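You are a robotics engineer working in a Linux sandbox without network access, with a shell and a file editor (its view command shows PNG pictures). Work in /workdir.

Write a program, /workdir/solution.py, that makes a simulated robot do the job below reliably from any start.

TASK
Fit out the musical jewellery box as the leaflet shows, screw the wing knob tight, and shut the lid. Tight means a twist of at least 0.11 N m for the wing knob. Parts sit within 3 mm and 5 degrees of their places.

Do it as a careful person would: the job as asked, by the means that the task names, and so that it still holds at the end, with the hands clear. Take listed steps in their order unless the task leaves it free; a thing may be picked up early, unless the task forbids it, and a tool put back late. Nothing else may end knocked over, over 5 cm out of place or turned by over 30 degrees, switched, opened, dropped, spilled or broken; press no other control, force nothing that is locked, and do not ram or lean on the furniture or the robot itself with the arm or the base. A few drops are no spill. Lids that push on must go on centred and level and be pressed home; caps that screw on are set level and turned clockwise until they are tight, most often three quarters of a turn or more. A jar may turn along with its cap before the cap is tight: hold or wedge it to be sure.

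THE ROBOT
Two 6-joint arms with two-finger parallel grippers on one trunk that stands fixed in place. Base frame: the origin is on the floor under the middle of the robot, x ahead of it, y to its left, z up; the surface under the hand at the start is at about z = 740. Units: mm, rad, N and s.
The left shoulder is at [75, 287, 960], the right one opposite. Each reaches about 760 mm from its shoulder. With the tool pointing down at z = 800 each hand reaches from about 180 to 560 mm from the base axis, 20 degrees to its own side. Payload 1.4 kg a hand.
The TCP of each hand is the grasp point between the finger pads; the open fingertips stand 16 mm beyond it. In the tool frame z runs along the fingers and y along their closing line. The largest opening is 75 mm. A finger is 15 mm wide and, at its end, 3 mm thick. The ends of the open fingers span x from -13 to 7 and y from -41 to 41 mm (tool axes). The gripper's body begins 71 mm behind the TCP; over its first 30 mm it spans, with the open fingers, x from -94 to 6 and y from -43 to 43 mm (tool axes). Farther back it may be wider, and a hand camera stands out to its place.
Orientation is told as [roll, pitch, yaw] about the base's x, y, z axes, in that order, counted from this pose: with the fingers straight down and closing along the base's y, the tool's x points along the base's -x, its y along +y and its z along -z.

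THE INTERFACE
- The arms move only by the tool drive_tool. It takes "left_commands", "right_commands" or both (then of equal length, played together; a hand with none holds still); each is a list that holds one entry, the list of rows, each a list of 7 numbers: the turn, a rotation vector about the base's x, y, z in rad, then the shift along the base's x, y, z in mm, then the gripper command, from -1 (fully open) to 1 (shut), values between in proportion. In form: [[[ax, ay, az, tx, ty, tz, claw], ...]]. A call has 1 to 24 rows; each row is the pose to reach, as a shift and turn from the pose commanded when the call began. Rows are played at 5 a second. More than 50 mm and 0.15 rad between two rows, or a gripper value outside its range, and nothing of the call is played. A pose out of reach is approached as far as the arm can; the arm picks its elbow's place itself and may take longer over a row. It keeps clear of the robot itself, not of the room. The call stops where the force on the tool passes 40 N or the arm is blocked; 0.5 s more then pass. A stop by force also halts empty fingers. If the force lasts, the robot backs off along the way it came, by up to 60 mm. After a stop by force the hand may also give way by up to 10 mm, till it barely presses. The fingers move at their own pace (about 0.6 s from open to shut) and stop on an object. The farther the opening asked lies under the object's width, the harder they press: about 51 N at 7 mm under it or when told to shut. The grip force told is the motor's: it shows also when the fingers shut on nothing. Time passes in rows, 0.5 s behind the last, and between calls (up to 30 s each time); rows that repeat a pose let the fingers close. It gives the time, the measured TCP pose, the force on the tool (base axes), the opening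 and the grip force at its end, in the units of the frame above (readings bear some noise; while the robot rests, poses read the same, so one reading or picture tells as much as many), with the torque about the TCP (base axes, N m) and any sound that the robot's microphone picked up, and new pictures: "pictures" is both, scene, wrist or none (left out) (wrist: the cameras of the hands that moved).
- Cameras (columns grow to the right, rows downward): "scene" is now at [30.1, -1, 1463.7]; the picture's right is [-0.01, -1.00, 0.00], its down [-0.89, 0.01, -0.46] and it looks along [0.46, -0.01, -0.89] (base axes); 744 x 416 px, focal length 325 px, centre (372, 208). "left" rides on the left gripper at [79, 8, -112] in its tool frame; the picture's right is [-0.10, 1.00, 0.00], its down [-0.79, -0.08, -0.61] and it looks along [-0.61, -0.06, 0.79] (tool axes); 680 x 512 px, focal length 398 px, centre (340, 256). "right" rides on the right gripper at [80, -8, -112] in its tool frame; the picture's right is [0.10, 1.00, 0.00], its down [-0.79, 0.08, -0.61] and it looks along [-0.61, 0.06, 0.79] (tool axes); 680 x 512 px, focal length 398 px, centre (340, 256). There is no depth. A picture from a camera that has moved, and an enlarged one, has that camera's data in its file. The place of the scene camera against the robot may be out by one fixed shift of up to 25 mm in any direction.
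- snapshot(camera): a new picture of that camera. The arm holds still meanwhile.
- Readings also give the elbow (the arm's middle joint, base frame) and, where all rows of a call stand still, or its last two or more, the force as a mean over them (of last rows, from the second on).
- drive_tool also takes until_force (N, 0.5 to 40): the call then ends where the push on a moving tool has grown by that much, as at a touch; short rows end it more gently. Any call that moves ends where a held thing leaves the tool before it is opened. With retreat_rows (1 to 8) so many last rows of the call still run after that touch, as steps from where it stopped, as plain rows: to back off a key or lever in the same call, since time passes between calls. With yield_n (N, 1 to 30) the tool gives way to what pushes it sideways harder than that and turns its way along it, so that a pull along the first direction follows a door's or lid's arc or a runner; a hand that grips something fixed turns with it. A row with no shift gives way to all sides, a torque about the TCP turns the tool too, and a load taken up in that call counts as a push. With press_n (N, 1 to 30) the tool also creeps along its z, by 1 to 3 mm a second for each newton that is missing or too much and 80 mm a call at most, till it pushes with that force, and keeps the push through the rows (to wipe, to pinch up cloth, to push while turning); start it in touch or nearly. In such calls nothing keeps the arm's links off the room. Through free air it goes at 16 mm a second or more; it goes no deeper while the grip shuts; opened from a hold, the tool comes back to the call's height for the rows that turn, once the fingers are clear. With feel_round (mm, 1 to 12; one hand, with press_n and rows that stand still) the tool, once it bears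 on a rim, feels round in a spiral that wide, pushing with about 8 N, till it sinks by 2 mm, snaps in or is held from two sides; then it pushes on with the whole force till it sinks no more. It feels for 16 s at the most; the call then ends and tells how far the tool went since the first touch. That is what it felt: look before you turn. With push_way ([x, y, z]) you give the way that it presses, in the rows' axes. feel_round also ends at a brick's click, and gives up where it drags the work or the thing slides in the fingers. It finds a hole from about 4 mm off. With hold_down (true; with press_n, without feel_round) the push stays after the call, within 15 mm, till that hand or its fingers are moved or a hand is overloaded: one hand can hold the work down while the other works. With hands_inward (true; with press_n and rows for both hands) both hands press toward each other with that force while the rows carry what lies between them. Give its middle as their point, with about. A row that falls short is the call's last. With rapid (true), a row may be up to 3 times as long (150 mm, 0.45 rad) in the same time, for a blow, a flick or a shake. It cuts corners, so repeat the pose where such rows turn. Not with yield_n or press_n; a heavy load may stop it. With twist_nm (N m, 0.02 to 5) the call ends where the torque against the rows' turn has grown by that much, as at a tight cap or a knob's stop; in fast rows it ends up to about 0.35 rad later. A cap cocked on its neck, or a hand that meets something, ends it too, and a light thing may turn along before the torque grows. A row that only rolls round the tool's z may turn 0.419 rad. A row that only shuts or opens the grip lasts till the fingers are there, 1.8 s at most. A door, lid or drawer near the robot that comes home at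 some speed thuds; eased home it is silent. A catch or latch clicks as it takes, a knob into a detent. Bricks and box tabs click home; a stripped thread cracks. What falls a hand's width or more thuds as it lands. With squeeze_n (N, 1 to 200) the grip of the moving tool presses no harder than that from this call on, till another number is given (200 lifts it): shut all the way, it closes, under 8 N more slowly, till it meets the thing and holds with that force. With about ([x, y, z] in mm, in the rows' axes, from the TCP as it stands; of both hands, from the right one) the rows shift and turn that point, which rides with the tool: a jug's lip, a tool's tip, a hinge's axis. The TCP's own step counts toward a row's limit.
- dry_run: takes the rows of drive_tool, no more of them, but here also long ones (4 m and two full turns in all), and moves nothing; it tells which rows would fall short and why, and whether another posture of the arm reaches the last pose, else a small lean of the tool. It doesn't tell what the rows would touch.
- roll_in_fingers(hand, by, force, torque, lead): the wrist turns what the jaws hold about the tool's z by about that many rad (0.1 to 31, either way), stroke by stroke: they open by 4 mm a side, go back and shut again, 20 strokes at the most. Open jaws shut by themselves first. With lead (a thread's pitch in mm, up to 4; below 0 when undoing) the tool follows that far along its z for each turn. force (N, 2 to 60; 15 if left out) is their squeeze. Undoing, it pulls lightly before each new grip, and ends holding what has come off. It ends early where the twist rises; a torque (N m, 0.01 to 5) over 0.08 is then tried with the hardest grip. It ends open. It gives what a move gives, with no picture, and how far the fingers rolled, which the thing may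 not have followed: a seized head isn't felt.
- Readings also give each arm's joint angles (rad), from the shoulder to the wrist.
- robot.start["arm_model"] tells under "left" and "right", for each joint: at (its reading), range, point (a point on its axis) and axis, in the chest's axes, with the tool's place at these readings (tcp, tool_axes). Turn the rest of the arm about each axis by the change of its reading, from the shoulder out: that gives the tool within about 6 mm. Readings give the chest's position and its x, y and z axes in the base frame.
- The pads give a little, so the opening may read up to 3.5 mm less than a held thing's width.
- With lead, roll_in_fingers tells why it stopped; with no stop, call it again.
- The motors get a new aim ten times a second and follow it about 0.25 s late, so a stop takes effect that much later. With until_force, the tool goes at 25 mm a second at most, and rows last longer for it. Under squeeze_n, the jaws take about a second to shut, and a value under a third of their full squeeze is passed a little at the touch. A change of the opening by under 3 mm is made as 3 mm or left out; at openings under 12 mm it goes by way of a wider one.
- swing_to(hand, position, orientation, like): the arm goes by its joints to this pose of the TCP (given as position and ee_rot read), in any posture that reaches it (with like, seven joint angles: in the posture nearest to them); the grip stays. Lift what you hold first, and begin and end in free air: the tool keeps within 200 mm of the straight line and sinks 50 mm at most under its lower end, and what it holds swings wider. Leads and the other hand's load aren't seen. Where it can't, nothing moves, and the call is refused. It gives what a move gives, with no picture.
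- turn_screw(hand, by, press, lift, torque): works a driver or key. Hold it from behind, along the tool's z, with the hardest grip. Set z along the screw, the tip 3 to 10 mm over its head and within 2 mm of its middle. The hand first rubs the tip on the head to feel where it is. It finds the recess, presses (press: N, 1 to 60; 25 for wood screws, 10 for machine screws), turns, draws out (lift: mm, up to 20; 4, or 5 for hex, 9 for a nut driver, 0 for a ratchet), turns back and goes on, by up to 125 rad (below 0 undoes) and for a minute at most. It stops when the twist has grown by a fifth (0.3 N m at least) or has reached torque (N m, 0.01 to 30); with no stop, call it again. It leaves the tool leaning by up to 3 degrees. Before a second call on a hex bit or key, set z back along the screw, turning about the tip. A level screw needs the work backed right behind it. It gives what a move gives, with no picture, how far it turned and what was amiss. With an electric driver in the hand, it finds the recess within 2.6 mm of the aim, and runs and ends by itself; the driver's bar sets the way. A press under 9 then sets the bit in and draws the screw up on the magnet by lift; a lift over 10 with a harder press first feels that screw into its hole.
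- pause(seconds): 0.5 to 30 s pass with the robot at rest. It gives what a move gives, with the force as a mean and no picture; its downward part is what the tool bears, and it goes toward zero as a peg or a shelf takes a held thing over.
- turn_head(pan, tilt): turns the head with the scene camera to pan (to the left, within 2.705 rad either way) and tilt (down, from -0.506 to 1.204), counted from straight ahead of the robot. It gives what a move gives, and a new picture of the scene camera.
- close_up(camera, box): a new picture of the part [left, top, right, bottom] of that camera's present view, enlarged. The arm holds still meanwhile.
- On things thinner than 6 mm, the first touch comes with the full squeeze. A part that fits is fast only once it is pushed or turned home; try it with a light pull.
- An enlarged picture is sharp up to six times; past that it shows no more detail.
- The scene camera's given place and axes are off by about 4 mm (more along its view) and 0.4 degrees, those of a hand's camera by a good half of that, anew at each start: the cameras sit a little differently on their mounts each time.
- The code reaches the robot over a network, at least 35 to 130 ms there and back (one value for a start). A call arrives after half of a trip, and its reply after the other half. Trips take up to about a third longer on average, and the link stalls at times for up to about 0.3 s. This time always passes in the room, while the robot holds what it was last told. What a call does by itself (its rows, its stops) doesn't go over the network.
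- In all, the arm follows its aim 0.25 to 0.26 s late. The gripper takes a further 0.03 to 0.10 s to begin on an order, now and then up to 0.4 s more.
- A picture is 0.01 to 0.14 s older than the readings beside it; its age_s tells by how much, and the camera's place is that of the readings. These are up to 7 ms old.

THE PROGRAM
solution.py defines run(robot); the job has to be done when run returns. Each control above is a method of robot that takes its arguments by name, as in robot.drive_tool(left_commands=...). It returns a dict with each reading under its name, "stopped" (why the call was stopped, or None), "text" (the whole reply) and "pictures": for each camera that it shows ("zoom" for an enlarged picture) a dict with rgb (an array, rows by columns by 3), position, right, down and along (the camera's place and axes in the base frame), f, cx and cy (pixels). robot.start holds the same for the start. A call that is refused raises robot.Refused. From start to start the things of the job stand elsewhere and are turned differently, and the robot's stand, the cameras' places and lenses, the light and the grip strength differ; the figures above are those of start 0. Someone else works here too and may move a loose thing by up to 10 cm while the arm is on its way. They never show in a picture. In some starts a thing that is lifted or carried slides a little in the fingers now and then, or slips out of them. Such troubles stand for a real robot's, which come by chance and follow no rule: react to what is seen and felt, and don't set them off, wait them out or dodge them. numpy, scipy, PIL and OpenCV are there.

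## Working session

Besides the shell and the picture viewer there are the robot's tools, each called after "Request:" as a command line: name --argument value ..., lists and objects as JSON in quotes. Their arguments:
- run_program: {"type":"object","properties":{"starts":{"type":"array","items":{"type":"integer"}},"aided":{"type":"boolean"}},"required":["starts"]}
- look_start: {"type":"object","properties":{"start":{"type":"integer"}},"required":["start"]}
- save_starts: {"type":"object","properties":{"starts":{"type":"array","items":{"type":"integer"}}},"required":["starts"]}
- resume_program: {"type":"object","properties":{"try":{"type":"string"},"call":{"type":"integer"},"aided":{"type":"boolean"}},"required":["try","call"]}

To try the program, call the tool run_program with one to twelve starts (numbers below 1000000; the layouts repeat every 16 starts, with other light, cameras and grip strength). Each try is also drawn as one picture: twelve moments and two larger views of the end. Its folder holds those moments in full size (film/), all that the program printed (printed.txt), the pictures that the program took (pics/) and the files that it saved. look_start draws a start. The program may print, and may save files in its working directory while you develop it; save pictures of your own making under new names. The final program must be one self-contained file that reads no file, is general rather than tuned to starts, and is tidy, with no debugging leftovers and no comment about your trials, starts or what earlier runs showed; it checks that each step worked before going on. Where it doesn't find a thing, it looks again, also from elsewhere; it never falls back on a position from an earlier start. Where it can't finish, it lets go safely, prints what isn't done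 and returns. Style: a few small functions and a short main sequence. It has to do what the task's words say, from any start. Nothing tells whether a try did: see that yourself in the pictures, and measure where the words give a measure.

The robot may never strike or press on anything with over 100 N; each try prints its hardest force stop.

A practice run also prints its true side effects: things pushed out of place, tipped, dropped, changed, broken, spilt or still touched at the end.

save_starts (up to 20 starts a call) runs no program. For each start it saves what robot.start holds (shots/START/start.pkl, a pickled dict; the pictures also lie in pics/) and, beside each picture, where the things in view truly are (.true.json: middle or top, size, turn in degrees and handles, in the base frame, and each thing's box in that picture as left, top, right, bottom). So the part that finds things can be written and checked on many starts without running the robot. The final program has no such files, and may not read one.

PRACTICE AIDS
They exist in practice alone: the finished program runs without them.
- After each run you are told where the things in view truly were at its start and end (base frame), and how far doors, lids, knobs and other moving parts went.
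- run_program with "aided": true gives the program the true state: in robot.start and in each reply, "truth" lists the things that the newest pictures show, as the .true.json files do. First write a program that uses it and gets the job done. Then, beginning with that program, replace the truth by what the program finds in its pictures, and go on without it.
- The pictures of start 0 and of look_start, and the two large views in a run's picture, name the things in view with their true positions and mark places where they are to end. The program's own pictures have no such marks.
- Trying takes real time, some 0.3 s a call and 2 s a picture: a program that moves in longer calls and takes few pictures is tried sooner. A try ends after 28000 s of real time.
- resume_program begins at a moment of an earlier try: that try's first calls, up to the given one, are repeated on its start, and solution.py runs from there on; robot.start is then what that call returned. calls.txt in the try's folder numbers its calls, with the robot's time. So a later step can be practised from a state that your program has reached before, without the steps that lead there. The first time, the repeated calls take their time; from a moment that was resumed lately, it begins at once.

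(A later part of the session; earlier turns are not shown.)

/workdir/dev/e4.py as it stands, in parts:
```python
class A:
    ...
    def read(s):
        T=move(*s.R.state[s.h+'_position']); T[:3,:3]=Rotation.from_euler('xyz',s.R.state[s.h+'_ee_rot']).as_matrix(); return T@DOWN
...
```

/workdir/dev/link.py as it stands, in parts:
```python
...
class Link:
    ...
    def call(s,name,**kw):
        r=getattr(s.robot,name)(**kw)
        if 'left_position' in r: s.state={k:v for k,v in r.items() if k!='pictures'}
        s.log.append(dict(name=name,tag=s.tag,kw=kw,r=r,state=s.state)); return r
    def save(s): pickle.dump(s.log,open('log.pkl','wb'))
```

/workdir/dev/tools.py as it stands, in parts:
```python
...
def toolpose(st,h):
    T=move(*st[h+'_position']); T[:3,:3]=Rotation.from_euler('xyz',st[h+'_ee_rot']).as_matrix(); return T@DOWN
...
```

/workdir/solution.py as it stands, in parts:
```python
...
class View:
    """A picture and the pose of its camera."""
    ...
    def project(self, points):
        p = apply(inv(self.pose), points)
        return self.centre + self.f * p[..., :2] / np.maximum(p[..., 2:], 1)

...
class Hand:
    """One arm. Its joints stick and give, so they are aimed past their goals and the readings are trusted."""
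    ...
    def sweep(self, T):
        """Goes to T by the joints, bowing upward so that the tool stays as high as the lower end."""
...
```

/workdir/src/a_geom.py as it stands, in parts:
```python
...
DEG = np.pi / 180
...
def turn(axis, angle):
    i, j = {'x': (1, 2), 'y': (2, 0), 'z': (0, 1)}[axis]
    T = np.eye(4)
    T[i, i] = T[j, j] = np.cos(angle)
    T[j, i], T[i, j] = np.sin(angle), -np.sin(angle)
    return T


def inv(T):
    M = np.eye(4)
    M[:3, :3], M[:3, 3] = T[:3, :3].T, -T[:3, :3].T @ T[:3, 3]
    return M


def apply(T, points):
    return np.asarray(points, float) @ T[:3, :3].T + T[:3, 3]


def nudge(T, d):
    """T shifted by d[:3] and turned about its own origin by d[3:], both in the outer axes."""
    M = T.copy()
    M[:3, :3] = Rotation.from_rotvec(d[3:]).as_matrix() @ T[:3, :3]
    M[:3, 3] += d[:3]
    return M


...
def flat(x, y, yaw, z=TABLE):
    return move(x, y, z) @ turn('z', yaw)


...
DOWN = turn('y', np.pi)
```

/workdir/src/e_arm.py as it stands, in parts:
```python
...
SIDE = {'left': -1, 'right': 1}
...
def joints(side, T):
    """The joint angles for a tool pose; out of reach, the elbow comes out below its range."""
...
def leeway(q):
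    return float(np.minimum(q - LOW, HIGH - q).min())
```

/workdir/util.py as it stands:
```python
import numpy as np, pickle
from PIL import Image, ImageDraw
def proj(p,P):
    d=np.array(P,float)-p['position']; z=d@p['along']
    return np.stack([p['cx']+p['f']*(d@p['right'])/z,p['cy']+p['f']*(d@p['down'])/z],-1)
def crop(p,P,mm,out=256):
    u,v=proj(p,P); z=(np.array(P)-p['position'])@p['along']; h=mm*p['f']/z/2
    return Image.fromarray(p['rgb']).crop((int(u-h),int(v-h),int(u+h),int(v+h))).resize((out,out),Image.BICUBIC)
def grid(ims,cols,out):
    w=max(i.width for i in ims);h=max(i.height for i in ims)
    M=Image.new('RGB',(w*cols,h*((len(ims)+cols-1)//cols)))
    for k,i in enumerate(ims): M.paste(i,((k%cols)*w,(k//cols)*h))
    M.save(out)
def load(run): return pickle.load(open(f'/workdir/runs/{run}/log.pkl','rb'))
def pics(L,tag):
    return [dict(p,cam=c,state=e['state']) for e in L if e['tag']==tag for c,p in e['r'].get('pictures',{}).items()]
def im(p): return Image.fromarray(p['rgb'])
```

```bash
cd /workdir; cat src/f_hand.py src/g_find.py dev/link.py dev/env.py dev/e7.py; cat /tmp/f.py
```

```text
class Hand:
    """One arm. Its joints stick and give, so they are aimed past their goals and the readings are trusted."""

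    def __init__(self, link, side):
        self.link, self.side = link, side
        self.aim, self.claw = self.pose, -1.0
        self.mount = np.eye(4)

    def reading(self, name):
        return self.link.state[f'{self.side}_{name}']

    @property
    def pose(self):
        T = move(*self.reading('position'))
        T[:3, :3] = Rotation.from_euler('xyz', self.reading('ee_rot')).as_matrix()
        return T @ DOWN

    @property
    def q(self):
        return joints(self.side, self.pose)

    @property
    def gap(self):
        return self.reading('finger_gap')

    def play(self, aims, **options):
        """Runs through these joint aims; tells whether the arm was let run to the end."""
        poses, last = [], self.aim
        for q in aims:
            d = between(last, forward(self.side, np.clip(q, LOW - SLACK, HIGH + SLACK)))
            n = int(max(norm(d[:3]) / 48, norm(d[3:]) / 0.145)) + 1
            poses += [nudge(last, d * (k + 1) / n) for k in range(n)]
            last = poses[-1]
        for part in np.array_split(poses, (len(poses) + 23) // 24):
            rows = [[*np.roll(between(self.aim, T), 3).tolist(), self.claw] for T in part]
            reply = self.link.call('drive_tool', **{f'{self.side}_commands': [rows]}, **options)
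            self.aim = part[-1]
            if reply['stopped'] or any('reach' in key for key in reply):
                print('!!', reply['text'][-300:])
                self.aim = self.pose
                return False
        return True

    def follow(self, path, **options):
        """Moves along a path of joint angles, leading each joint by what its friction holds back."""
        path = np.array(path)
        ahead = path[np.minimum(np.arange(len(path)) + 2, len(path) - 1)] - np.vstack([self.q, path[:-1]])
        lead = 0.85 * SLACK * np.clip(ahead / 0.002, -1, 1)
        return self.play([self.q + 0.8 * lead[0], *(path + lead), path[-1] + lead[-1]], **options)

    def glide(self, T, step=8.0, **options):
        """Goes to T along a straight line, at most step mm a row."""
        start = self.pose
        d = between(start, T)
        n = int(max(norm(d[:3]) / step, norm(d[3:]) / (0.004 * step))) + 1
        return self.follow([joints(self.side, nudge(start, d * (k + 1) / n)) for k in range(n)], **options)

    def sweep(self, T):
        """Goes to T by the joints, bowing upward so that the tool stays as high as the lower end."""
        q0, q1 = self.q, joints(self.side, T)
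        floor = min(self.pose[2, 3], T[2, 3])
        probe = [forward(self.side, q) for q in np.linspace(q0, q1, 11)]
        steps = np.array([between(A, B) for A, B in zip(probe, probe[1:])])
        n = int(10 * max(np.linalg.norm(steps[:, :3], axis=1).max() / 36,
                        np.linalg.norm(steps[:, 3:], axis=1).max() / 0.12)) + 2
        t = np.arange(1, n + 1) / n
        path = [q0 + (q1 - q0) * s for s in 0.6 * t + 0.4 * t * t * (3 - 2 * t)]
        poses = [forward(self.side, q) for q in path]
        return self.follow([joints(self.side, raised(M, max(0, floor - M[2, 3]))) for M in poses])

    def settle(self, T, within=0.7, tries=6):
        """Creeps up on T until the tool is that near, in mm across."""
        goal, push = joints(self.side, T), np.zeros(6)
        for _ in range(tries):
            d = between(self.pose, T)
            if norm(d * (1, 1, 0.4, 60, 60, 80)) < within:
                break
            q = self.q
            error, strain = goal - q, joints(self.side, self.aim) - q
            way = np.sign(error) * (np.abs(error) > within * np.array([1, 1, 1, 1.5, 2, 4]) * 1e-3)
            push = np.where(way * strain > 0.4 * SLACK, way * strain + 0.05 * SLACK, 0.5 * SLACK)
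            self.play([q + way * push + np.where(way, 0.7 * error, 0.5 * strain)])

    def grip(self, gap, squeeze=200, rows=3):
        self.claw = float(np.clip(1 - gap / 37.5, -1, 1))
        self.play([self.q + 0.3 * (joints(self.side, self.aim) - self.q)] * rows, squeeze_n=squeeze)


# ---------------------------------------------------------------- finding things on the table

AREA = (130, 870, -700, 500)  # the part of the table that is searched: least and greatest x and y
SCALE = 1.25  # pixels to the mm in a plan


def plan_of(views):
    """Joins views from one spot into a picture that looks straight down; unseen pixels are masked."""
    x0, x1, y0, y1 = AREA
    eye, size = views[0].eye, (int((y1 - y0) * SCALE), int((x1 - x0) * SCALE))
    picture = dict(rgb=np.zeros((*size[::-1], 3), np.uint8), f=SCALE * (eye[2] - TABLE), position=eye,
                   cx=SCALE * (y1 - eye[1]), cy=SCALE * (x1 - eye[0]),
                   right=(0, -1, 0), down=(-1, 0, 0), along=(0, 0, -1))
    ground = View(picture).on_level(np.mgrid[:size[0], :size[1]].T, TABLE)
    seen = np.zeros(len(ground), bool)
    for view in views:
        uv = view.project(ground).astype(np.float32)
        new = ((uv > 0) & (uv < view.size - 1)).all(1) & ~seen
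        warped = cv2.remap(view.rgb, uv.reshape(*size[::-1], 2), None, cv2.INTER_CUBIC)
        picture['rgb'].reshape(-1, 3)[new] = warped.reshape(-1, 3)[new]
        seen |= new
    plan = View(picture)
    plan.mask = seen.reshape(size[::-1])
    return plan


def hues(plan):
    """Masks of the pixels that have each colour of the kit, judged against the grey of the table around them."""
    light = plan.tone.mean(-1)
    slope = np.hypot(*np.gradient(cv2.GaussianBlur(light, (0, 0), 0.7)))
    detail = slope > max(0.02, 4.5 * np.median(slope[plan.mask]))
    plain = plan.mask & ~ndimage.maximum_filter(detail, 9) & (np.ptp(plan.tone, axis=2) < 0.3) & (light > 4.2)
    usual = np.median(plan.tone[plain], axis=0)
    plain &= abs(light - usual.mean()) < 0.35
    weight = cv2.blur(plain.astype(np.float32), (251, 251))[..., None] + 0.05
    d = plan.tone - usual - cv2.blur((plan.tone - usual) * plain[..., None], (251, 251)) / weight
    light, red, yellow = d.mean(-1), d[..., 0] - d[..., 1], d[..., 1] - d[..., 2]
    found = dict(burgundy=(red > 0.45) & (yellow < 0.1), walnut=(red > 0.25) & (light < -0.25) & (yellow < 0.7),
                 cream=(light > 0.1) & (red < 0.13) & (yellow > 0.04) & (yellow < 0.3),
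                 black=(light < -0.6) & (abs(red) < 0.2) & (abs(yellow) < 0.3),
                 brass=(yellow > 0.65) | ((light > 0.35) & (red > 0.06) & (yellow > 0.14)),
                 wood=(abs(light) < 0.6) & (red > 0.1) & (red < 0.35) & (yellow > 0.18) & (yellow < 0.6),
                 steel=detail & ndimage.minimum_filter((abs(red) < 0.12) & (abs(yellow) < 0.15), 9))
    return {name: mask & plan.mask for name, mask in found.items()}


def seeds(mask, width, share, count):
    """The middles of the patches, about that many mm wide, that hold at least that share of the mask."""
    size = int(width * SCALE / 3)
    dense = cv2.resize(mask.astype(np.float32), None, fx=1 / 3, fy=1 / 3, interpolation=cv2.INTER_AREA)
    dense = cv2.GaussianBlur(dense, (0, 0), size / 3)
    peaks = np.argwhere((dense == ndimage.maximum_filter(dense, size)) & (dense > 0.6 * share))
    return [3 * p[::-1] + 1 for p in sorted(peaks, key=lambda p: -dense[tuple(p)])[:count]]


def sightings(plan, colour, thing, shape, tries=6, doubt=2.0):
    """The poses in which the plan shows this shape, best first, each with its merit; doubt is that of the height."""
    found = []
    for rest in thing.rests:
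        corners = apply(rest, shape.corners)
        middle = (corners.min(0) + corners.max(0)) / 2
        lying = move(*-middle[:2]) @ rest
        centred = Shape([apply(lying, s) for s in shape.solids], max(1.0, shape.radius / 25), shape.crease)
        grain = max(0.9, centred.radius / 28)
        turns = np.arange(*thing.turns, 2.2 * grain / centred.radius / DEG) * DEG
        reaches = (round(2.5 * grain + 2), round(1.5 * grain + 2), round(grain + 2), 3, 2)
        for pixel in seeds(colour, thing.width, thing.share, tries):
            x, y, _ = plan.on_level(pixel, TABLE + middle[2])[0]
            fits = [refine([plan], centred, T, (8, 8, doubt, 0.01, 0.01, 0.1), reaches)[:2]
                    for T in slide_onto(plan, centred, flat(x, y, 0), 0.6 * max(centred.radius, thing.width), turns,
                                        grain, 5)]
            for T, support in sorted(fits, key=lambda fit: -fit[1])[:1]:
                shown = len(outline(plan, centred, T)[0]) / len(centred.edges(apply(inv(T), plan.eye)))
                inside = plan.silhouette(centred, T) & plan.mask
                if shown > 0.35 and colour[inside].mean() > thing.share:
                    found.append((support * shown ** 0.2, flat(*T[:2, 3], heading(T), T[2, 3]) @ lying))
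    return sorted(found, key=lambda item: -item[0])


def leaflet_behind(plan, box):
    """The pose of the leaflet's foot, which stands across the table beyond the box."""
    foot = Shape([LEAFLET.corners * (1, 0.3, 0.3)], step=5)
    guesses = slide_onto(plan, foot, flat(box[0, 3] + 210, box[1, 3], 0), 150, np.arange(-105, -74, 2.5) * DEG, 4, 6)
    fits = [refine([plan], foot, T, (8, 8, 1, 0.003, 0.003, 0.1)) for T in guesses]
    return max(fits, key=lambda fit: fit[1])[0]

import pickle
np.set_printoptions(suppress=True,linewidth=200,precision=2)
def dd(d): return np.r_[d[:3],d[3:]/DEG].round(2)
class Link:
    def __init__(s,robot): s.robot=robot; s.log=[]; s.tag=None; s.state={k:v for k,v in robot.start.items() if k!='pictures'}
    def call(s,name,**kw):
        r=getattr(s.robot,name)(**kw)
        if 'left_position' in r: s.state={k:v for k,v in r.items() if k!='pictures'}
        s.log.append(dict(name=name,tag=s.tag,kw=kw,r=r,state=s.state)); return r
    def save(s): pickle.dump(s.log,open('log.pkl','wb'))
import glob
for f in sorted(glob.glob('/workdir/src/*.py'))+['/workdir/dev/tools.py']: exec(compile(open(f).read(),f,'exec'))
def run(robot):
    L=Link(robot)
    try:
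        H={s:Hand(L,s) for s in ('left','right')}
        for h,a in H.items():
            a.sweep(flat(180,-520*SIDE[h],-0.9*SIDE[h],980)@turn('y',-.45)@DOWN)
        r=L.call('turn_head',pan=0,tilt=1.0); L.tag='tile'
        v=View(r['pictures']['scene'])
        for x0,x1 in ((150,330),(330,560),(560,860)):
            uv=v.project(np.array([(x,y,z) for x in (x0,x1) for y in (-680,480) for z in (740,780)],float))
        uv=v.project(np.array([(x,y,740) for x in (170,860) for y in (-680,480)],float))
        lo,hi=np.maximum(uv.min(0),0),np.minimum(uv.max(0),v.size)
        n=np.ceil((hi-lo)/(v.size*v.f/1250-2)).astype(int); cell=((hi-lo)/n/v.size).max()*v.size+2; print(v.f,lo,hi,n,cell)
        for u in np.linspace(lo[0],hi[0]-cell[0],n[0]):
            for w in np.linspace(lo[1],hi[1]-cell[1],n[1]):
                L.call('close_up',camera='scene',box=[u,w,u+cell[0],w+cell[1]])
        truth=r['truth']['things'] if isinstance(r['truth'],dict) else r['truth']
        b=[t for t in truth if t['name']=='jewellery box'][0]; B=flat(*b['centre'][:2],b['yaw']*DEG)
        for h,a in H.items():
            L.tag='park_'+h; L.call('snapshot',camera=h); k=0; home=a.pose
            c=B[:3,3]; out=np.arctan2(c[1]+300*SIDE[h],c[0]-60)
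            for yaw,up in ((0,150),(-60,90),(60,90)):
                for pitch in (0,15,30,40):
                    T=flat(c[0],c[1],out,740+up)@turn('y',-pitch*DEG)@turn('z',yaw*DEG)@DOWN
                    if leeway(joints(h,T))>.06: break
                else: continue
                L.tag=None; a.sweep(T); L.call('pause',seconds=.5); L.tag='box_'+h; L.call('snapshot',camera=h)
            L.tag=None; a.sweep(home)
    finally: L.save()
exec(open('/workdir/dev/env.py').read())
from types import SimpleNamespace as NS
ALL=pickle.load(open('dev/layouts.pkl','rb')); I=np.eye(4)
def K(colour,width,share,turns=(0,360),rests=(I,)): return NS(colour=colour,width=width,share=share,turns=turns,rests=rests)
OPEN=joined((BOX,I),(LID,HINGE@turn('x',-np.pi)))
FULL=joined((RACK,I),(LONG_DIVIDER,move(0,45,8.05)),(SHORT_DIVIDER,move(0,0,8.05)),(SHORT_DIVIDER,move(0,-45,8.05)))
FOOT=Shape([block(-210,210,0,1,0,2)]+[np.array([(s*x,y+k,z) for x in (209,210) for y,z in ((1,2),(40,80)) for k in (0,1)],float) for s in BOTH],5)
J=[('jewellery box',K('walnut',200,.3),OPEN,1),('divider rack',K('wood',110,.35),FULL,1),('parts rest',K('wood',60,.2,(0,180)),REST,1),
('movement cover',K('brass',50,.4,rests=(move(z=14),)),COVER,1),('music movement',K('brass',35,.12),MOVEMENT,1),('watch pillow',K('cream',50,.25,(0,180)),PILLOW,2),
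('earring pad',K('black',55,.5,(0,180)),PAD,1),('ring roll',K('burgundy',30,.4,(0,180)),ROLL,3),('wing knob',K('steel',25,.1,rests=(move(z=9.9)@turn('x',108*DEG),)),KNOB,1)]
for s in map(int,sys.argv[1:]):
    L=load(f'012_start{s}'); sh=I; t0=time.time()
    for it in range(2):
        P=plan_of([View(p,sh) for p in pics(L,'tile')])
        rows=np.flatnonzero((P.tone[:,int(150*SCALE):int(850*SCALE)].mean(-1)<4.3).mean(1)>.8); rows=rows[rows>750]
        if len(rows): P.mask[rows[0]-3:,:int(1010*SCALE)]=False
        C=hues(P)
        if it==0: sup,T=sightings(P,C['walnut'],J[0][1],OPEN,2,20)[0]; sh=move(z=740-T[2,3]); print(s,'%.2f dz %.1f'%(sup,sh[2,3]),end=' ')
    items=[]; taken=np.zeros(P.mask.shape,bool)
    for name,k,S,n in J:
        F=sightings(P,C[k.colour]&~taken,k,S); out=[]
        for sup,T in F[:n+1]:
            c=apply(T,(0,0,13 if 'knob' in name else 0)); tr=[t for t in ALL[s%16] if t['name']==name]
            if tr:
                t=min(tr,key=lambda t:norm(c[:2]-t['centre'][:2])); per=k.turns[1]; dy=(heading(T)/DEG-t['yaw']-(90 if 'rack' in name else 0)+per/2)%per-per/2
                out.append('%.2f(%d,%d,%d)'%(sup,*np.round(c[:2]-t['centre'][:2]),round(dy)))
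            else: out.append('%.2f'%sup)
        print(name.split()[-1],' '.join(out),end=' | ')
        for sup,T in F[:n]:
            items.append((S,T))
            if name!='parts rest': taken|=ndimage.maximum_filter(P.silhouette(LEAFLET if S is FOOT else S,T),11)
            if S is OPEN: LF=leaflet_behind(P,T); items.append((LEAFLET,LF)); taken|=ndimage.maximum_filter(P.silhouette(LEAFLET,LF),11)
    print('%.0fs'%(time.time()-t0))
    P.rgb=P.rgb.copy(); P.mask[:]=True; overlay(P,items).resize((500,308)).save(f'/tmp/f{s}.png')
```

```bash
cd /workdir; cat dev/tools.py; python3 -c "
import pickle
A=pickle.load(open('dev/layouts.pkl','rb'))
for t in A[0]: print(t)
"; ls runs/012_start100 runs/012_start100/film | head -40; ls start0/pics
```

```text
import sys,glob,pickle,os,time
sys.path.insert(0,'/workdir')
from PIL import Image, ImageDraw
from util import grid,load,pics
def overlay(view,items,scale=1,color=None):
    img=cv2.resize(view.rgb,None,fx=scale,fy=scale,interpolation=cv2.INTER_CUBIC).copy()
    for shape,T in items:
        _,_,uv,nm=outline(view,shape,T)
        if not len(uv): continue
        off,w=match_edges(view,uv,nm,2)
        for p,o,ww in zip(uv,off,w):
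            c=color or ((0,255,0) if ww>0.2 and abs(o)<1 else (255,0,255))
            cv2.circle(img,tuple(np.round(((p+.5)*scale-.5)*16).astype(int).tolist()),12,c,-1,cv2.LINE_AA,4)
    return Image.fromarray(img)
def toolpose(st,h):
    T=move(*st[h+'_position']); T[:3,:3]=Rotation.from_euler('xyz',st[h+'_ee_rot']).as_matrix(); return T@DOWN
def calibrate(build,par,free,groups,rounds=(4,3,3,2,2),step=2.0,crease=35,spread=(50,50,50,.2,.2,.2)):
    """groups: list of [views,T]; refines the named dimensions together with the poses"""
    from scipy.optimize import least_squares
    par=dict(par)
    for reach in rounds:
        S=Shape(build(**par),step,crease); obs=[]
        for g in groups:
            if len(g)==2: g+=[g[1].copy(),spread]
            g[1]=refine(g[0],S,g[1],g[3],(reach,reach),prior=g[2])[0]
            o=[]
            for v in g[0]:
                idx,_,uv,nm=outline(v,S,g[1])
                if not len(uv): continue
                off,w=match_edges(v,uv,nm,reach); o.append((v,idx,uv+nm*off[:,None],nm,np.sqrt(w)))
            obs.append(o)
        def res(x):
            C=np.vstack(build(**{**par,**dict(zip(free,x))})); P=C[S.ends[:,0]]*(1-S.share)+C[S.ends[:,1]]*S.share
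            out=[(x[:len(free)]-x0[:len(free)])*0.5]
            for k,(g,o) in enumerate(zip(groups,obs)):
                d=x[len(free)+6*k:][:6]; T=nudge(g[1],d); out.append(np.repeat(between(g[2],T)/np.array(g[3])/10,100))
                out+=[((v.project(apply(T,P[idx]))-q)*nm).sum(1)*w for v,idx,q,nm,w in o]
            return np.concatenate(out)
        x0=np.r_[[par[f] for f in free],np.zeros(6*len(groups))]
        s=least_squares(res,x0,loss='cauchy',f_scale=0.25*reach,max_nfev=8,x_scale='jac')
        par.update(zip(free,s.x))
        for k,g in enumerate(groups): g[1]=nudge(g[1],s.x[len(free)+6*k:][:6])
    print({k:round(float(v),2) for k,v in par.items()},'rms',np.median(np.abs(s.fun)).round(2))
    return par
np.set_printoptions(suppress=True,linewidth=200,precision=2)
def dd(d): return np.r_[d[:3],d[3:]/DEG].round(2)
{'name': 'jewellery box', 'centre': [440.0, -55.0, 757.0], 'size': [224.0, 134.0, 34.0], 'yaw': -90.0, 'tilt': 0, 'foot_top_z': [740.0, 774.0]}
{'name': 'long divider', 'centre': [332.0, 202.0, 761.0], 'size': [209.0, 5.0, 26.0], 'yaw': 15.0, 'tilt': 0, 'foot_top_z': [748.0, 774.0]}
{'name': 'short divider', 'centre': [344.0, 158.0, 761.0], 'size': [119.0, 5.0, 26.0], 'yaw': 15.0, 'tilt': 0, 'foot_top_z': [748.0, 774.0]}
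{'name': 'short divider', 'centre': [355.0, 115.0, 761.0], 'size': [119.0, 5.0, 26.0], 'yaw': 15.0, 'tilt': 0, 'foot_top_z': [748.0, 774.0]}
{'name': 'music movement', 'centre': [434.0, -292.0, 757.0], 'size': [56.0, 44.0, 35.0], 'yaw': 152.0, 'tilt': 0, 'foot_top_z': [740.0, 775.0]}
{'name': 'movement cover', 'centre': [355.0, 349.0, 756.0], 'size': [62.0, 52.0, 5.0], 'yaw': -22.0, 'tilt': 0, 'foot_top_z': [754.0, 759.0]}
{'name': 'ring roll', 'centre': [604.0, -331.0, 757.0], 'size': [21.0, 53.0, 33.0], 'yaw': -26.0, 'tilt': 0, 'foot_top_z': [740.0, 773.0]}
{'name': 'ring roll', 'centre': [295.0, -402.0, 757.0], 'size': [21.0, 53.0, 33.0], 'yaw': -42.0, 'tilt': 0, 'foot_top_z': [740.0, 773.0]}
{'name': 'ring roll', 'centre': [615.0, -398.0, 757.0], 'size': [21.0, 53.0, 33.0], 'yaw': -105.0, 'tilt': 0, 'foot_top_z': [740.0, 773.0]}
{'name': 'watch pillow', 'centre': [287.0, -101.0, 757.0], 'size': [62.0, 49.0, 35.0], 'yaw': -46.0, 'tilt': 0, 'foot_top_z': [740.0, 775.0]}
{'name': 'watch pillow', 'centre': [425.0, -212.0, 757.0], 'size': [62.0, 49.0, 35.0], 'yaw': 14.0, 'tilt': 0, 'foot_top_z': [740.0, 775.0]}
{'name': 'earring pad', 'centre': [579.0, -244.0, 755.0], 'size': [62.0, 52.0, 30.0], 'yaw': -44.0, 'tilt': 0, 'foot_top_z': [740.0, 770.0]}
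{'name': 'divider rack', 'centre': [344.0, 158.0, 748.0], 'size': [125.0, 90.0, 16.0], 'yaw': -75.0, 'tilt': 0, 'foot_top_z': [740.0, 756.0], 'box': [336, 69, 482, 198]}
{'name': 'parts rest', 'centre': [378.0, 339.0, 747.0], 'size': [130.0, 60.0, 14.0], 'yaw': -22.0, 'tilt': 0, 'foot_top_z': [740.0, 754.0]}
{'name': 'wing knob', 'centre': [509.0, 225.0, 746.0], 'size': [31.0, 12.0, 26.0], 'yaw': 23.0, 'tilt': 108, 'foot_top_z': [736.0, 755.0]}
{'name': 'card drawer', 'centre': [388.0, 504.0, 755.0], 'size': [56.0, 105.0, 30.0], 'yaw': -87.0, 'tilt': 0, 'foot_top_z': [740.0, 770.0]}
{'name': 'card drawer', 'centre': [388.0, 615.0, 755.0], 'size': [56.0, 105.0, 30.0], 'yaw': -94.0, 'tilt': 0, 'foot_top_z': [740.0, 770.0]}
runs/012_start100:
calls.txt
film
film.png
log.pkl
pics
printed.txt
solution.py

runs/012_start100/film:
00_0s.png
01_7s.png
02_8s.png
03_16s.png
04_21s.png
05_27s.png
06_34s.png
07_42s.png
08_47s.png
09_54s.png
10_62s.png
11_62s.png
000_left.json
000_left.png
000_right.json
000_right.png
000_scene.json
000_scene.png
```

View /workdir/start0/pics/000_scene.png

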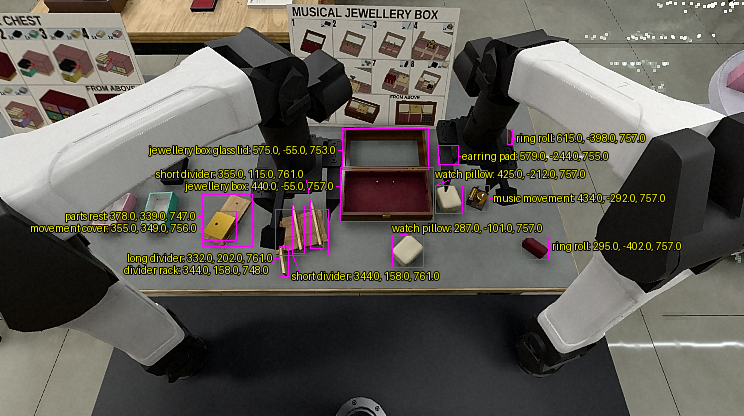

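```bash
cd /workdir; cat > /tmp/r.py <<'E'
exec(open('/workdir/dev/env.py').read())
ALL=pickle.load(open('dev/layouts.pkl','rb'))
def dist(p): return '%3d/%3d'%(np.hypot(p[0]-60,p[1]-300),np.hypot(p[0]-60,p[1]+300))
for k in range(16):
    A=ALL[k]; b=[t for t in A if t['name']=='jewellery box'][0]; B=flat(*b['centre'][:2],b['yaw']*DEG)
    s=apply(B,(0,37.5,0)); out=f"{k:2d} box {dist(B[:3,3])} stud {dist(s)} "
    for side in ('left','right'):
        a=np.arctan2(s[1]+300*SIDE[side],s[0]-60)
        need=[t for t in range(0,50,1) if all(leeway(joints(side,flat(s[0],s[1],a,808)@turn('y',-t*DEG)@turn('z',r*DEG)@DOWN))>0.03 for r in (-90,-45,0,45,90))]
        out+=f"{side[0]}{need[0] if need else '-'} "
    for n in ('wing knob','long divider','music movement','movement cover','earring pad','watch pillow','ring roll'):
        out+='| '+n.split()[-1][:4]+' '+' '.join(dist(t['centre']) for t in A if t['name']==n)+' '
    print(out)
for k in range(16):
    print(k,[(t['name'].split()[-1][:4],int(t['centre'][0]),int(t['centre'][1]),int(t['yaw'])) for t in ALL[k] if t['name'] in('wing knob','long divider','music movement','movement cover')])
E
python3 /tmp/r.py
```

```text
 0 box 520/452 stud 548/484 l16 r1 | knob 455/690 | divi 289/570 | move 700/374 | cove 299/712 | pad 751/522 | pill 460/301 628/375 | roll 833/544 740/256 891/563 
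 1 box 558/369 stud 580/404 l24 r0 | knob 481/635 | divi 321/466 | move 806/347 | cove 240/599 | pad 845/466 | pill 727/347 726/216 | roll 527/222 400/305 807/239 
 2 box 499/447 stud 526/479 l11 r0 | knob 514/759 | divi 366/618 | move 568/259 | cove 302/690 | pad 660/329 | pill 721/496 737/216 | roll 757/374 452/317 853/501 
 3 box 570/312 stud 588/347 l26 r0 | knob 332/475 | divi 467/559 | move 874/420 | cove 387/576 | pad 934/423 | pill 815/470 728/265 | roll 930/579 827/315 986/572 
 4 box 519/585 stud 551/617 l17 r32 | knob 296/571 | divi 512/812 | move 749/443 | cove 485/852 | pad 969/720 | pill 729/528 669/537 | roll 444/438 587/463 703/314 
 5 box 546/335 stud 562/371 l19 r0 | knob 391/570 | divi 293/459 | move 849/276 | cove 181/554 | pad 837/370 | pill 744/351 596/133 | roll 697/256 817/287 671/135 
 6 box 557/520 stud 583/506 l24 r6 | knob 373/762 | divi 307/586 | move 660/245 | cove 450/763 | pad 757/341 | pill 822/443 801/528 | roll 496/274 682/326 516/314 
 7 box 482/470 stud 510/501 l7 r5 | knob 516/706 | divi 409/700 | move 792/535 | cove 331/748 | pad 838/490 | pill 650/393 692/510 | roll 664/236 724/333 760/298 
 8 box 423/316 stud 431/350 l0 r0 | knob 216/453 | divi 295/604 | move 571/152 | cove 230/664 | pad 747/193 | pill 652/397 826/464 | roll 491/577 735/372 636/286 
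 9 box 555/378 stud 578/413 l23 r0 | knob 460/654 | divi 419/560 | move 745/426 | cove 310/636 | pad 923/478 | pill 808/380 823/295 | roll 648/144 531/218 927/560 
10 box 424/365 stud 453/387 l0 r0 | knob 192/712 | divi 236/573 | move 742/207 | cove 349/711 | pad 778/292 | pill 681/397 782/418 | roll 859/552 601/266 656/238 
11 box 560/511 stud 593/542 l27 r15 | knob 307/537 | divi 507/751 | move 665/261 | cove 472/814 | pad 779/431 | pill 693/407 553/282 | roll 451/420 839/566 773/535 
12 box 598/437 stud 625/472 l34 r0 | knob 504/778 | divi 442/579 | move 626/262 | cove 341/604 | pad 858/471 | pill 829/534 748/269 | roll 771/439 752/392 960/499 
13 box 505/285 stud 524/317 l11 r0 | knob 417/663 | divi 299/471 | move 855/287 | cove 261/603 | pad 859/514 | pill 661/148 855/415 | roll 753/394 707/280 807/326 
14 box 558/450 stud 581/486 l24 r2 | knob 234/614 | divi 387/604 | move 646/252 | cove 382/678 | pad 920/625 | pill 822/367 749/360 | roll 420/369 806/553 803/441 
15 box 594/502 stud 624/536 l34 r14 | knob 402/764 | divi 431/625 | move 832/488 | cove 440/709 | pad 882/468 | pill 592/252 931/651 | roll 842/566 553/388 782/540 
0 [('divi', 332, 202, 15), ('move', 434, -292, 152), ('cove', 355, 349, -22), ('knob', 509, 225, 23)]
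1 [('divi', 308, 95, 4), ('move', 377, -442, 125), ('cove', 295, 251, 24), ('knob', 515, 143, -45)]
2 [('divi', 414, 207, 13), ('move', 305, -213, 91), ('cove', 362, 321, 17), ('knob', 573, 260, -16)]
3 [('divi', 472, 79, 3), ('move', 436, -489, 10), ('cove', 418, 152, 1), ('knob', 323, 96, -159)]
4 [('divi', 572, 331, -4), ('move', 503, -305, -170), ('cove', 533, 409, -4), ('knob', 339, 199, -142)]
5 [('divi', 279, 104, -24), ('move', 203, -537, -107), ('cove', 227, 229, -2), ('knob', 419, 143, -164)]
6 [('divi', 353, 208, -13), ('move', 305, -313, 11), ('cove', 510, 317, 24), ('knob', 427, 368, -83)]
7 [('divi', 468, 270, 0), ('move', 595, -284, -109), ('cove', 383, 375, -7), ('knob', 565, 194, -104)]
8 [('divi', 348, 232, -7), ('move', 205, -253, 28), ('cove', 289, 324, 6), ('knob', 197, 132, 12)]
9 [('divi', 436, 115, -8), ('move', 486, -312, -30), ('cove', 368, 257, -21), ('knob', 505, 180, -67)]
10 [('divi', 285, 227, -1), ('move', 226, -424, 99), ('cove', 409, 320, 7), ('knob', 229, 392, 61)]
11 [('divi', 566, 255, -9), ('move', 321, -312, -119), ('cove', 528, 367, -25), ('knob', 335, 162, -39)]
12 [('divi', 463, 117, 14), ('move', 321, -269, -96), ('cove', 389, 207, 16), ('knob', 564, 293, 170)]
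13 [('divi', 292, 110, 10), ('move', 216, -541, 65), ('cove', 316, 247, 5), ('knob', 470, 222, -11)]
14 [('divi', 428, 180, 7), ('move', 312, -295, 110), ('cove', 441, 261, 8), ('knob', 292, 269, -67)]
15 [('divi', 472, 171, 13), ('move', 542, -379, 46), ('cove', 498, 258, -2), ('knob', 459, 352, -170)]
```

```bash
cd /workdir; cat > dev/e8.py <<'E'
def run(robot):
    L=Link(robot)
    try:
        H={s:Hand(L,s) for s in ('left','right')}
        a=H['right']; a.sweep(flat(180,-520,-0.9,980)@turn('y',-.45)@DOWN)
        a=H['left']
        for roll in (0,90,-90):
            T=flat(480,-60,-0.75,960)@turn('y',-80*DEG)@turn('z',roll*DEG)@DOWN
            print(joints('left',T),leeway(joints('left',T)))
            a.sweep(T); r=L.call('pause',seconds=.5)
            v=View(L.call('turn_head',pan=0,tilt=1.0)['pictures']['scene'])
            c=v.project(apply(T,(0,0,-90))); L.tag='side'
            z=L.call('close_up',camera='scene',box=[c[0]-150,c[1]-100,c[0]+150,c[1]+100]); L.tag=None
        z=L.call('close_up',camera='left',box=[100,100,400,300]); p=z['pictures']; print(p.keys(), {k:v for k,v in list(p.values())[0].items() if k!='rgb'})
        z=L.call('snapshot',camera='left'); p=z['pictures']; print(p.keys(), {k:v for k,v in list(p.values())[0].items() if k!='rgb'}); print(z.keys())
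    finally: L.save()
E
cat src/*.py dev/link.py dev/e8.py > solution.py; cat util.py
```

```text
import numpy as np, pickle
from PIL import Image, ImageDraw
def proj(p,P):
    d=np.array(P,float)-p['position']; z=d@p['along']
    return np.stack([p['cx']+p['f']*(d@p['right'])/z,p['cy']+p['f']*(d@p['down'])/z],-1)
def crop(p,P,mm,out=256):
    u,v=proj(p,P); z=(np.array(P)-p['position'])@p['along']; h=mm*p['f']/z/2
    return Image.fromarray(p['rgb']).crop((int(u-h),int(v-h),int(u+h),int(v+h))).resize((out,out),Image.BICUBIC)
def grid(ims,cols,out):
    w=max(i.width for i in ims);h=max(i.height for i in ims)
    M=Image.new('RGB',(w*cols,h*((len(ims)+cols-1)//cols)))
    for k,i in enumerate(ims): M.paste(i,((k%cols)*w,(k//cols)*h))
    M.save(out)
def load(run): return pickle.load(open(f'/workdir/runs/{run}/log.pkl','rb'))
def pics(L,tag):
    return [dict(p,cam=c,state=e['state']) for e in L if e['tag']==tag for c,p in e['r'].get('pictures',{}).items()]
def im(p): return Image.fromarray(p['rgb'])
```

Request:
run_program --starts '[0]'

```text
start 0: the program ran to its end; ended at 25 s after 16 calls; force stops 0; side effects: none; picture: runs/013_start0/film.png
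truly, at the start (base frame, mm): jewellery box middle [440.0, -55.0, 757.0], turned -90.0 degrees; long divider middle [332.0, 202.0, 761.0], turned 15.0 degrees; short divider middle [344.0, 158.0, 761.0], turned 15.0 degrees; short divider middle [355.0, 115.0, 761.0], turned 15.0 degrees; music movement middle [434.0, -292.0, 757.0], turned 152.0 degrees; movement cover middle [355.0, 349.0, 756.0], turned -22.0 degrees; ring roll middle [604.0, -331.0, 757.0], turned -26.0 degrees; ring roll middle [295.0, -402.0, 757.0], turned -42.0 degrees; ring roll middle [615.0, -398.0, 757.0], turned -105.0 degrees; watch pillow middle [287.0, -101.0, 757.0], turned -46.0 degrees; watch pillow middle [425.0, -212.0, 757.0], turned 14.0 degrees; earring pad middle [579.0, -244.0, 755.0], turned -44.0 degrees; divider rack middle [344.0, 158.0, 748.0], turned -75.0 degrees; jewellery box glass lid middle [575.0, -55.0, 753.0], turned to 180.0 degrees (shut 0.0, open 180.0); parts rest middle [378.0, 339.0, 747.0], turned -22.0 degrees
truly, at the end (base frame, mm): jewellery box middle [440.0, -55.0, 757.0], turned -90.0 degrees; long divider middle [332.0, 202.0, 761.0], turned 15.0 degrees; short divider middle [344.0, 158.0, 761.0], turned 15.0 degrees; short divider middle [355.0, 115.0, 761.0], turned 15.0 degrees; music movement middle [434.0, -292.0, 757.0], turned 152.0 degrees; movement cover middle [355.0, 349.0, 756.0], turned -22.0 degrees; ring roll middle [604.0, -331.0, 757.0], turned -26.0 degrees; ring roll middle [295.0, -402.0, 757.0], turned -42.0 degrees; ring roll middle [615.0, -398.0, 757.0], turned -105.0 degrees; watch pillow middle [287.0, -101.0, 757.0], turned -46.0 degrees; watch pillow middle [425.0, -212.0, 757.0], turned 14.0 degrees; earring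 pad middle [579.0, -244.0, 755.0], turned -44.0 degrees; wing knob middle [509.0, 225.0, 746.0], turned 23.0 degrees; jewellery box glass lid middle [575.0, -55.0, 753.0], turned to 180.0 degrees (shut 0.0, open 180.0); leaflet middle [766.0, -22.0, 873.0], turned -92.0 degrees; divider rack middle [344.0, 158.0, 748.0], turned -75.0 degrees
truly, parts that move: jewellery box glass lid turns from 0 (shut) to 180 (open) degrees: 180 at the start, 180 to 180 on the way, 180 at the end
[ 0.69  0.42  2.06 -0.73  1.51 -0.01] 0.80050087045537
[ 0.58  0.52  2.12 -0.9   1.4   1.54] 0.5180518409505677
[ 0.8   0.51  2.14 -0.91  1.62 -1.56] 0.4976317629553375
dict_keys(['zoom']) {'position': array([455.3,  73.6, 985.2]), 'right': array([ 0.07, -0.2 ,  0.98]), 'down': array([-0.99, -0.16,  0.04]), 'along': array([ 0.15, -0.97, -0.21]), 'f': 902.3, 'cx': 544.0, 'cy': 382.9, 'age_s': 0.038}
dict_keys(['left']) {'position': array([455.3,  73.6, 985.2]), 'right': array([ 0.07, -0.2 ,  0.98]), 'down': array([-0.99, -0.16,  0.04]), 'along': array([ 0.15, -0.97, -0.21]), 'f': 398.1, 'cx': 340.0, 'cy': 256.0, 'age_s': 0.032}
dict_keys(['stopped', 'text', 'taken', 'pictures'])
```

```bash
cd /workdir; cat > /tmp/g.py <<'E'
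exec(open('/workdir/dev/env.py').read())
L=load('013_start0'); ims=[]
for p in pics(L,'side'):
    v=View(p); T=toolpose(p['state'],'left')
    im=Image.fromarray(v.rgb).copy(); D=ImageDraw.Draw(im)
    n=len(ims)
    for z in range(-250,21,50):
        for u in range(-150,151,50):
            P=(u,0,z) if n else (0,u,z)
            q=v.project(apply(T,P)); D.ellipse([q[0]-2,q[1]-2,q[0]+2,q[1]+2],fill=(255,0,0)); 
            if z in(-250,0) or abs(u)==150: D.text(tuple(q+3),f'{u},{z}',fill=(255,255,0))
    ims.append(im); print(apply(inv(T),v.eye))
grid(ims[:2],1,'/tmp/g.png'); ims[2].save('/tmp/g2.png')
E
python3 /tmp/g.py
```

```text
[-439.12 -257.18 -449.06]
[ 257.04 -437.97 -452.11]
[-259.03  436.82 -452.74]
```

View /tmp/g.png

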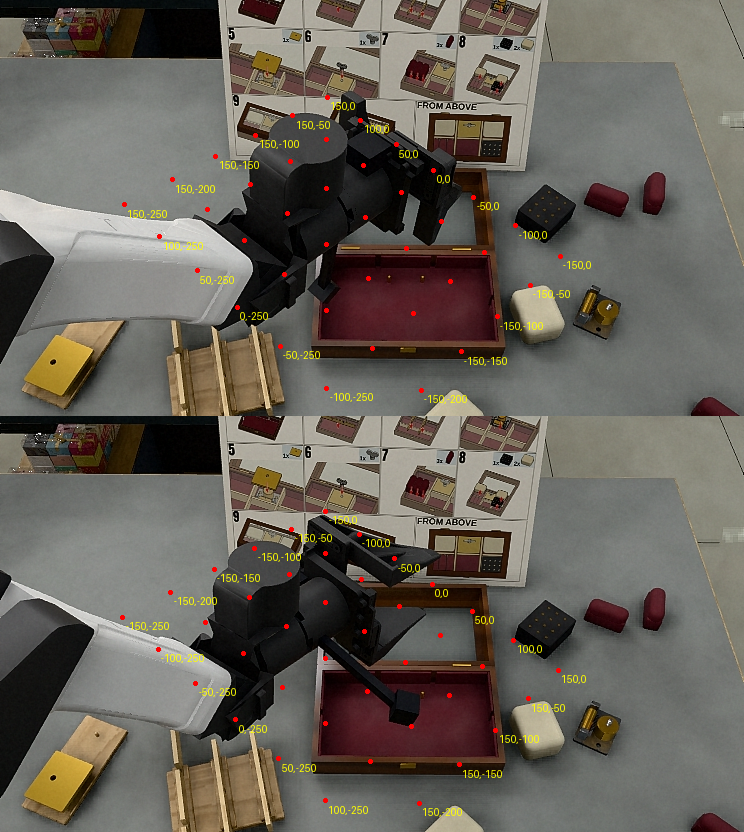

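View /tmp/g2.png

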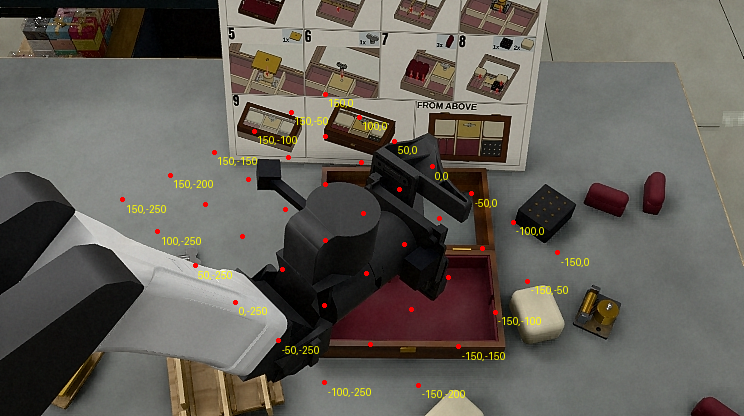

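```bash
cd /workdir; cat > /tmp/b.py <<'E'
exec(open('/workdir/dev/env.py').read())
import re
np.set_printoptions(precision=1)
for s in range(100,108):
    L=load(f'012_start{s}')
    st=pickle.load(open(f'runs/012_start{s}/log.pkl','rb'))
    for h in ('left','right'):
        # aims are known only relative to the first one; take it from the other hand's untouched reading where possible
        if h=='left': continue
        aim=toolpose(L[0]['state'],h); prev=joints(h,aim); E=[]
        for e in L:
            rows=e['kw'].get(h+'_commands')
            if rows:
                R=rows[0]; a0=joints(h,nudge(aim,np.roll(np.array(R[max(0,len(R)-4)][:6]),3))); aim=nudge(aim,np.roll(np.array(R[-1][:6]),3))
                q=joints(h,toolpose(e['state'],h)); E.append(np.r_[1e3*(joints(h,aim)-q),np.sign(joints(h,aim)-a0)])
        E=np.array(E)
        print(s,h,'up',np.array([np.median(E[E[:,6+j]>0,j]) for j in range(6)]),'down',np.array([np.median(E[E[:,6+j]<0,j]) for j in range(6)]))
print(L[0]['r']['text'])
E
python3 /tmp/b.py; cat dev/e6.py
```

```text
100 right up [ 4.4 19.  15.4 13.9 12.8 13.1] down [ -4.5 -17.8 -28.6 -14.8 -11.6 -16. ]
101 right up [ 5.1 12.7 12.9 11.5 -1.   8.2] down [-10.   -7.1 -22.6  -9.6 -14.9 -13.9]
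102 right up [ 6.1 11.7 16.6 14.7 11.9 18.3] down [ -5.  -17.7 -14.4 -16.1 -13.7 -20.1]
103 right up [ 7.7 13.9 12.1  7.  12.2 12.6] down [ -8.6 -14.  -11.7 -16.6 -12.4 -15.7]
104 right up [ 3.9 13.1 13.3 14.8 14.2 15.7] down [ -7.3 -18.5 -24.8 -18.8 -13.9 -15.1]
105 right up [ 4.9 -2.  14.3  6.5  6.8 10.5] down [ -7.3  -9.9 -29.8 -14.  -13.7 -14.2]
106 right up [ 5.5 14.6 14.4 14.1  6.7 14.5] down [ -8.8 -10.2 -30.   -5.7 -13.7 -16.5]
107 right up [ 8.2  4.3 22.8  4.9 12.  14.8] down [-10.  -26.8  10.9 -23.1 -11.  -12.1]
time: 4.4
left_position: [180.5, 520.3, 982.1]
left_ee_rot: [0.002, -0.452, 0.901]
left_contact_force: [0.7, 0.3, 2.3]
left_torque: [-0.05, 0.04, 0.08]
left_finger_gap: 75.0
left_finger_force: 0.0
left_joint angles: [-1.094, -0.328, 0.0, 2.11, 0.916, 1.489, -0.175]
left_elbow: [30.0, 241.9, 1210.2]
right_position: [305.0, -132.5, 960.8]
right_ee_rot: [0.012, -0.002, 0.01]
right_contact_force: [-0.2, 0.5, 0.1]
right_torque: [0.04, 0.01, -0.02]
right_finger_gap: 75.0
right_finger_force: 0.0
right_joint angles: [0.522, 0.234, 0.0, 1.639, 1.262, 1.56, 0.511]
right_elbow: [130.0, -259.9, 1216.9]
left joints allow a turn about the tool's z of: [1.92, -2.443]
chest position: [0.2, 0.0, 959.9]
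chest axes: [[1.0, 0.0, 0.0], [0.0, 1.0, 0.0], [0.0, 0.0, 1.0]]
head pan, tilt: [0.089, 1.005]
CAM={'left':np.array([79,8,-112.]),'right':np.array([80,-8,-112.])}
def zoom_on(L,h,pic,P,mm):
    v=View(pic); c=v.project(np.array(P,float)); w=mm*v.f/norm(v.eye-P)/2; w=min(max(w,57),335); hh=w*512/680
    c=np.clip(c,(w,hh),(680-w,512-hh))
    L.call('close_up',camera=h,box=[float(x) for x in (c[0]-w,c[1]-hh,c[0]+w,c[1]+hh)])
def run(robot):
    L=Link(robot)
    try:
        H={s:Hand(L,s) for s in ('left','right')}
        jobs=[('right','mov',(434,-292,757),110,40),('right','pillow',(287,-101,757),120,45),('right','roll',(295,-402,757),100,40),('right','pad',(579,-244,755),120,50),
              ('left','knob',(509,225,746),55,40),('left','cover',(365,345,756),170,55),('left','rack',(344,158,761),290,95)]
        H['left'].sweep(flat(250,400,0,1000)@DOWN)
        for h,tag,P,mm,up in jobs:
            a=H[h]; P=np.array(P,float); k=0
            if tag=='knob': H['right'].sweep(flat(250,-450,0,1000)@DOWN)
            for yaw,pitch in ((-115,0),(-70,20),(-25,0),(0,-25),(20,25),(65,0),(110,20),(150,10),(-150,10)):
                T=flat(P[0],P[1],yaw*DEG,P[2])@turn('y',-pitch*DEG)@move(z=up+18)@DOWN
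                if tag=='rack': T=T@move(50)
                if leeway(joints(h,T))<0.03: continue
                L.tag=None
                if k==0:
                    a.sweep(raised(a.pose,50)); a.sweep(raised(T,50))
                a.sweep(T); L.call('pause',seconds=.5); k+=1
                pic=L.call('snapshot',camera=h)['pictures'][h]; L.tag=tag; zoom_on(L,h,pic,P,mm)
            print(tag,k)
        a=H['left']; L.tag='press'; a.sweep(raised(a.pose,40)); T=flat(470,310,0,800)@DOWN; a.sweep(T); a.grip(0)
        for z in (770,760,755,750,745,740,730,720,710,730,750,760,780):
            a.play([joints('left',raised(T,z-800))]*2); print(z,dd(between(T,a.pose)),a.reading('contact_force'),a.reading('torque'),1000*(joints('left',a.aim)-a.q))
    finally: L.save()
```

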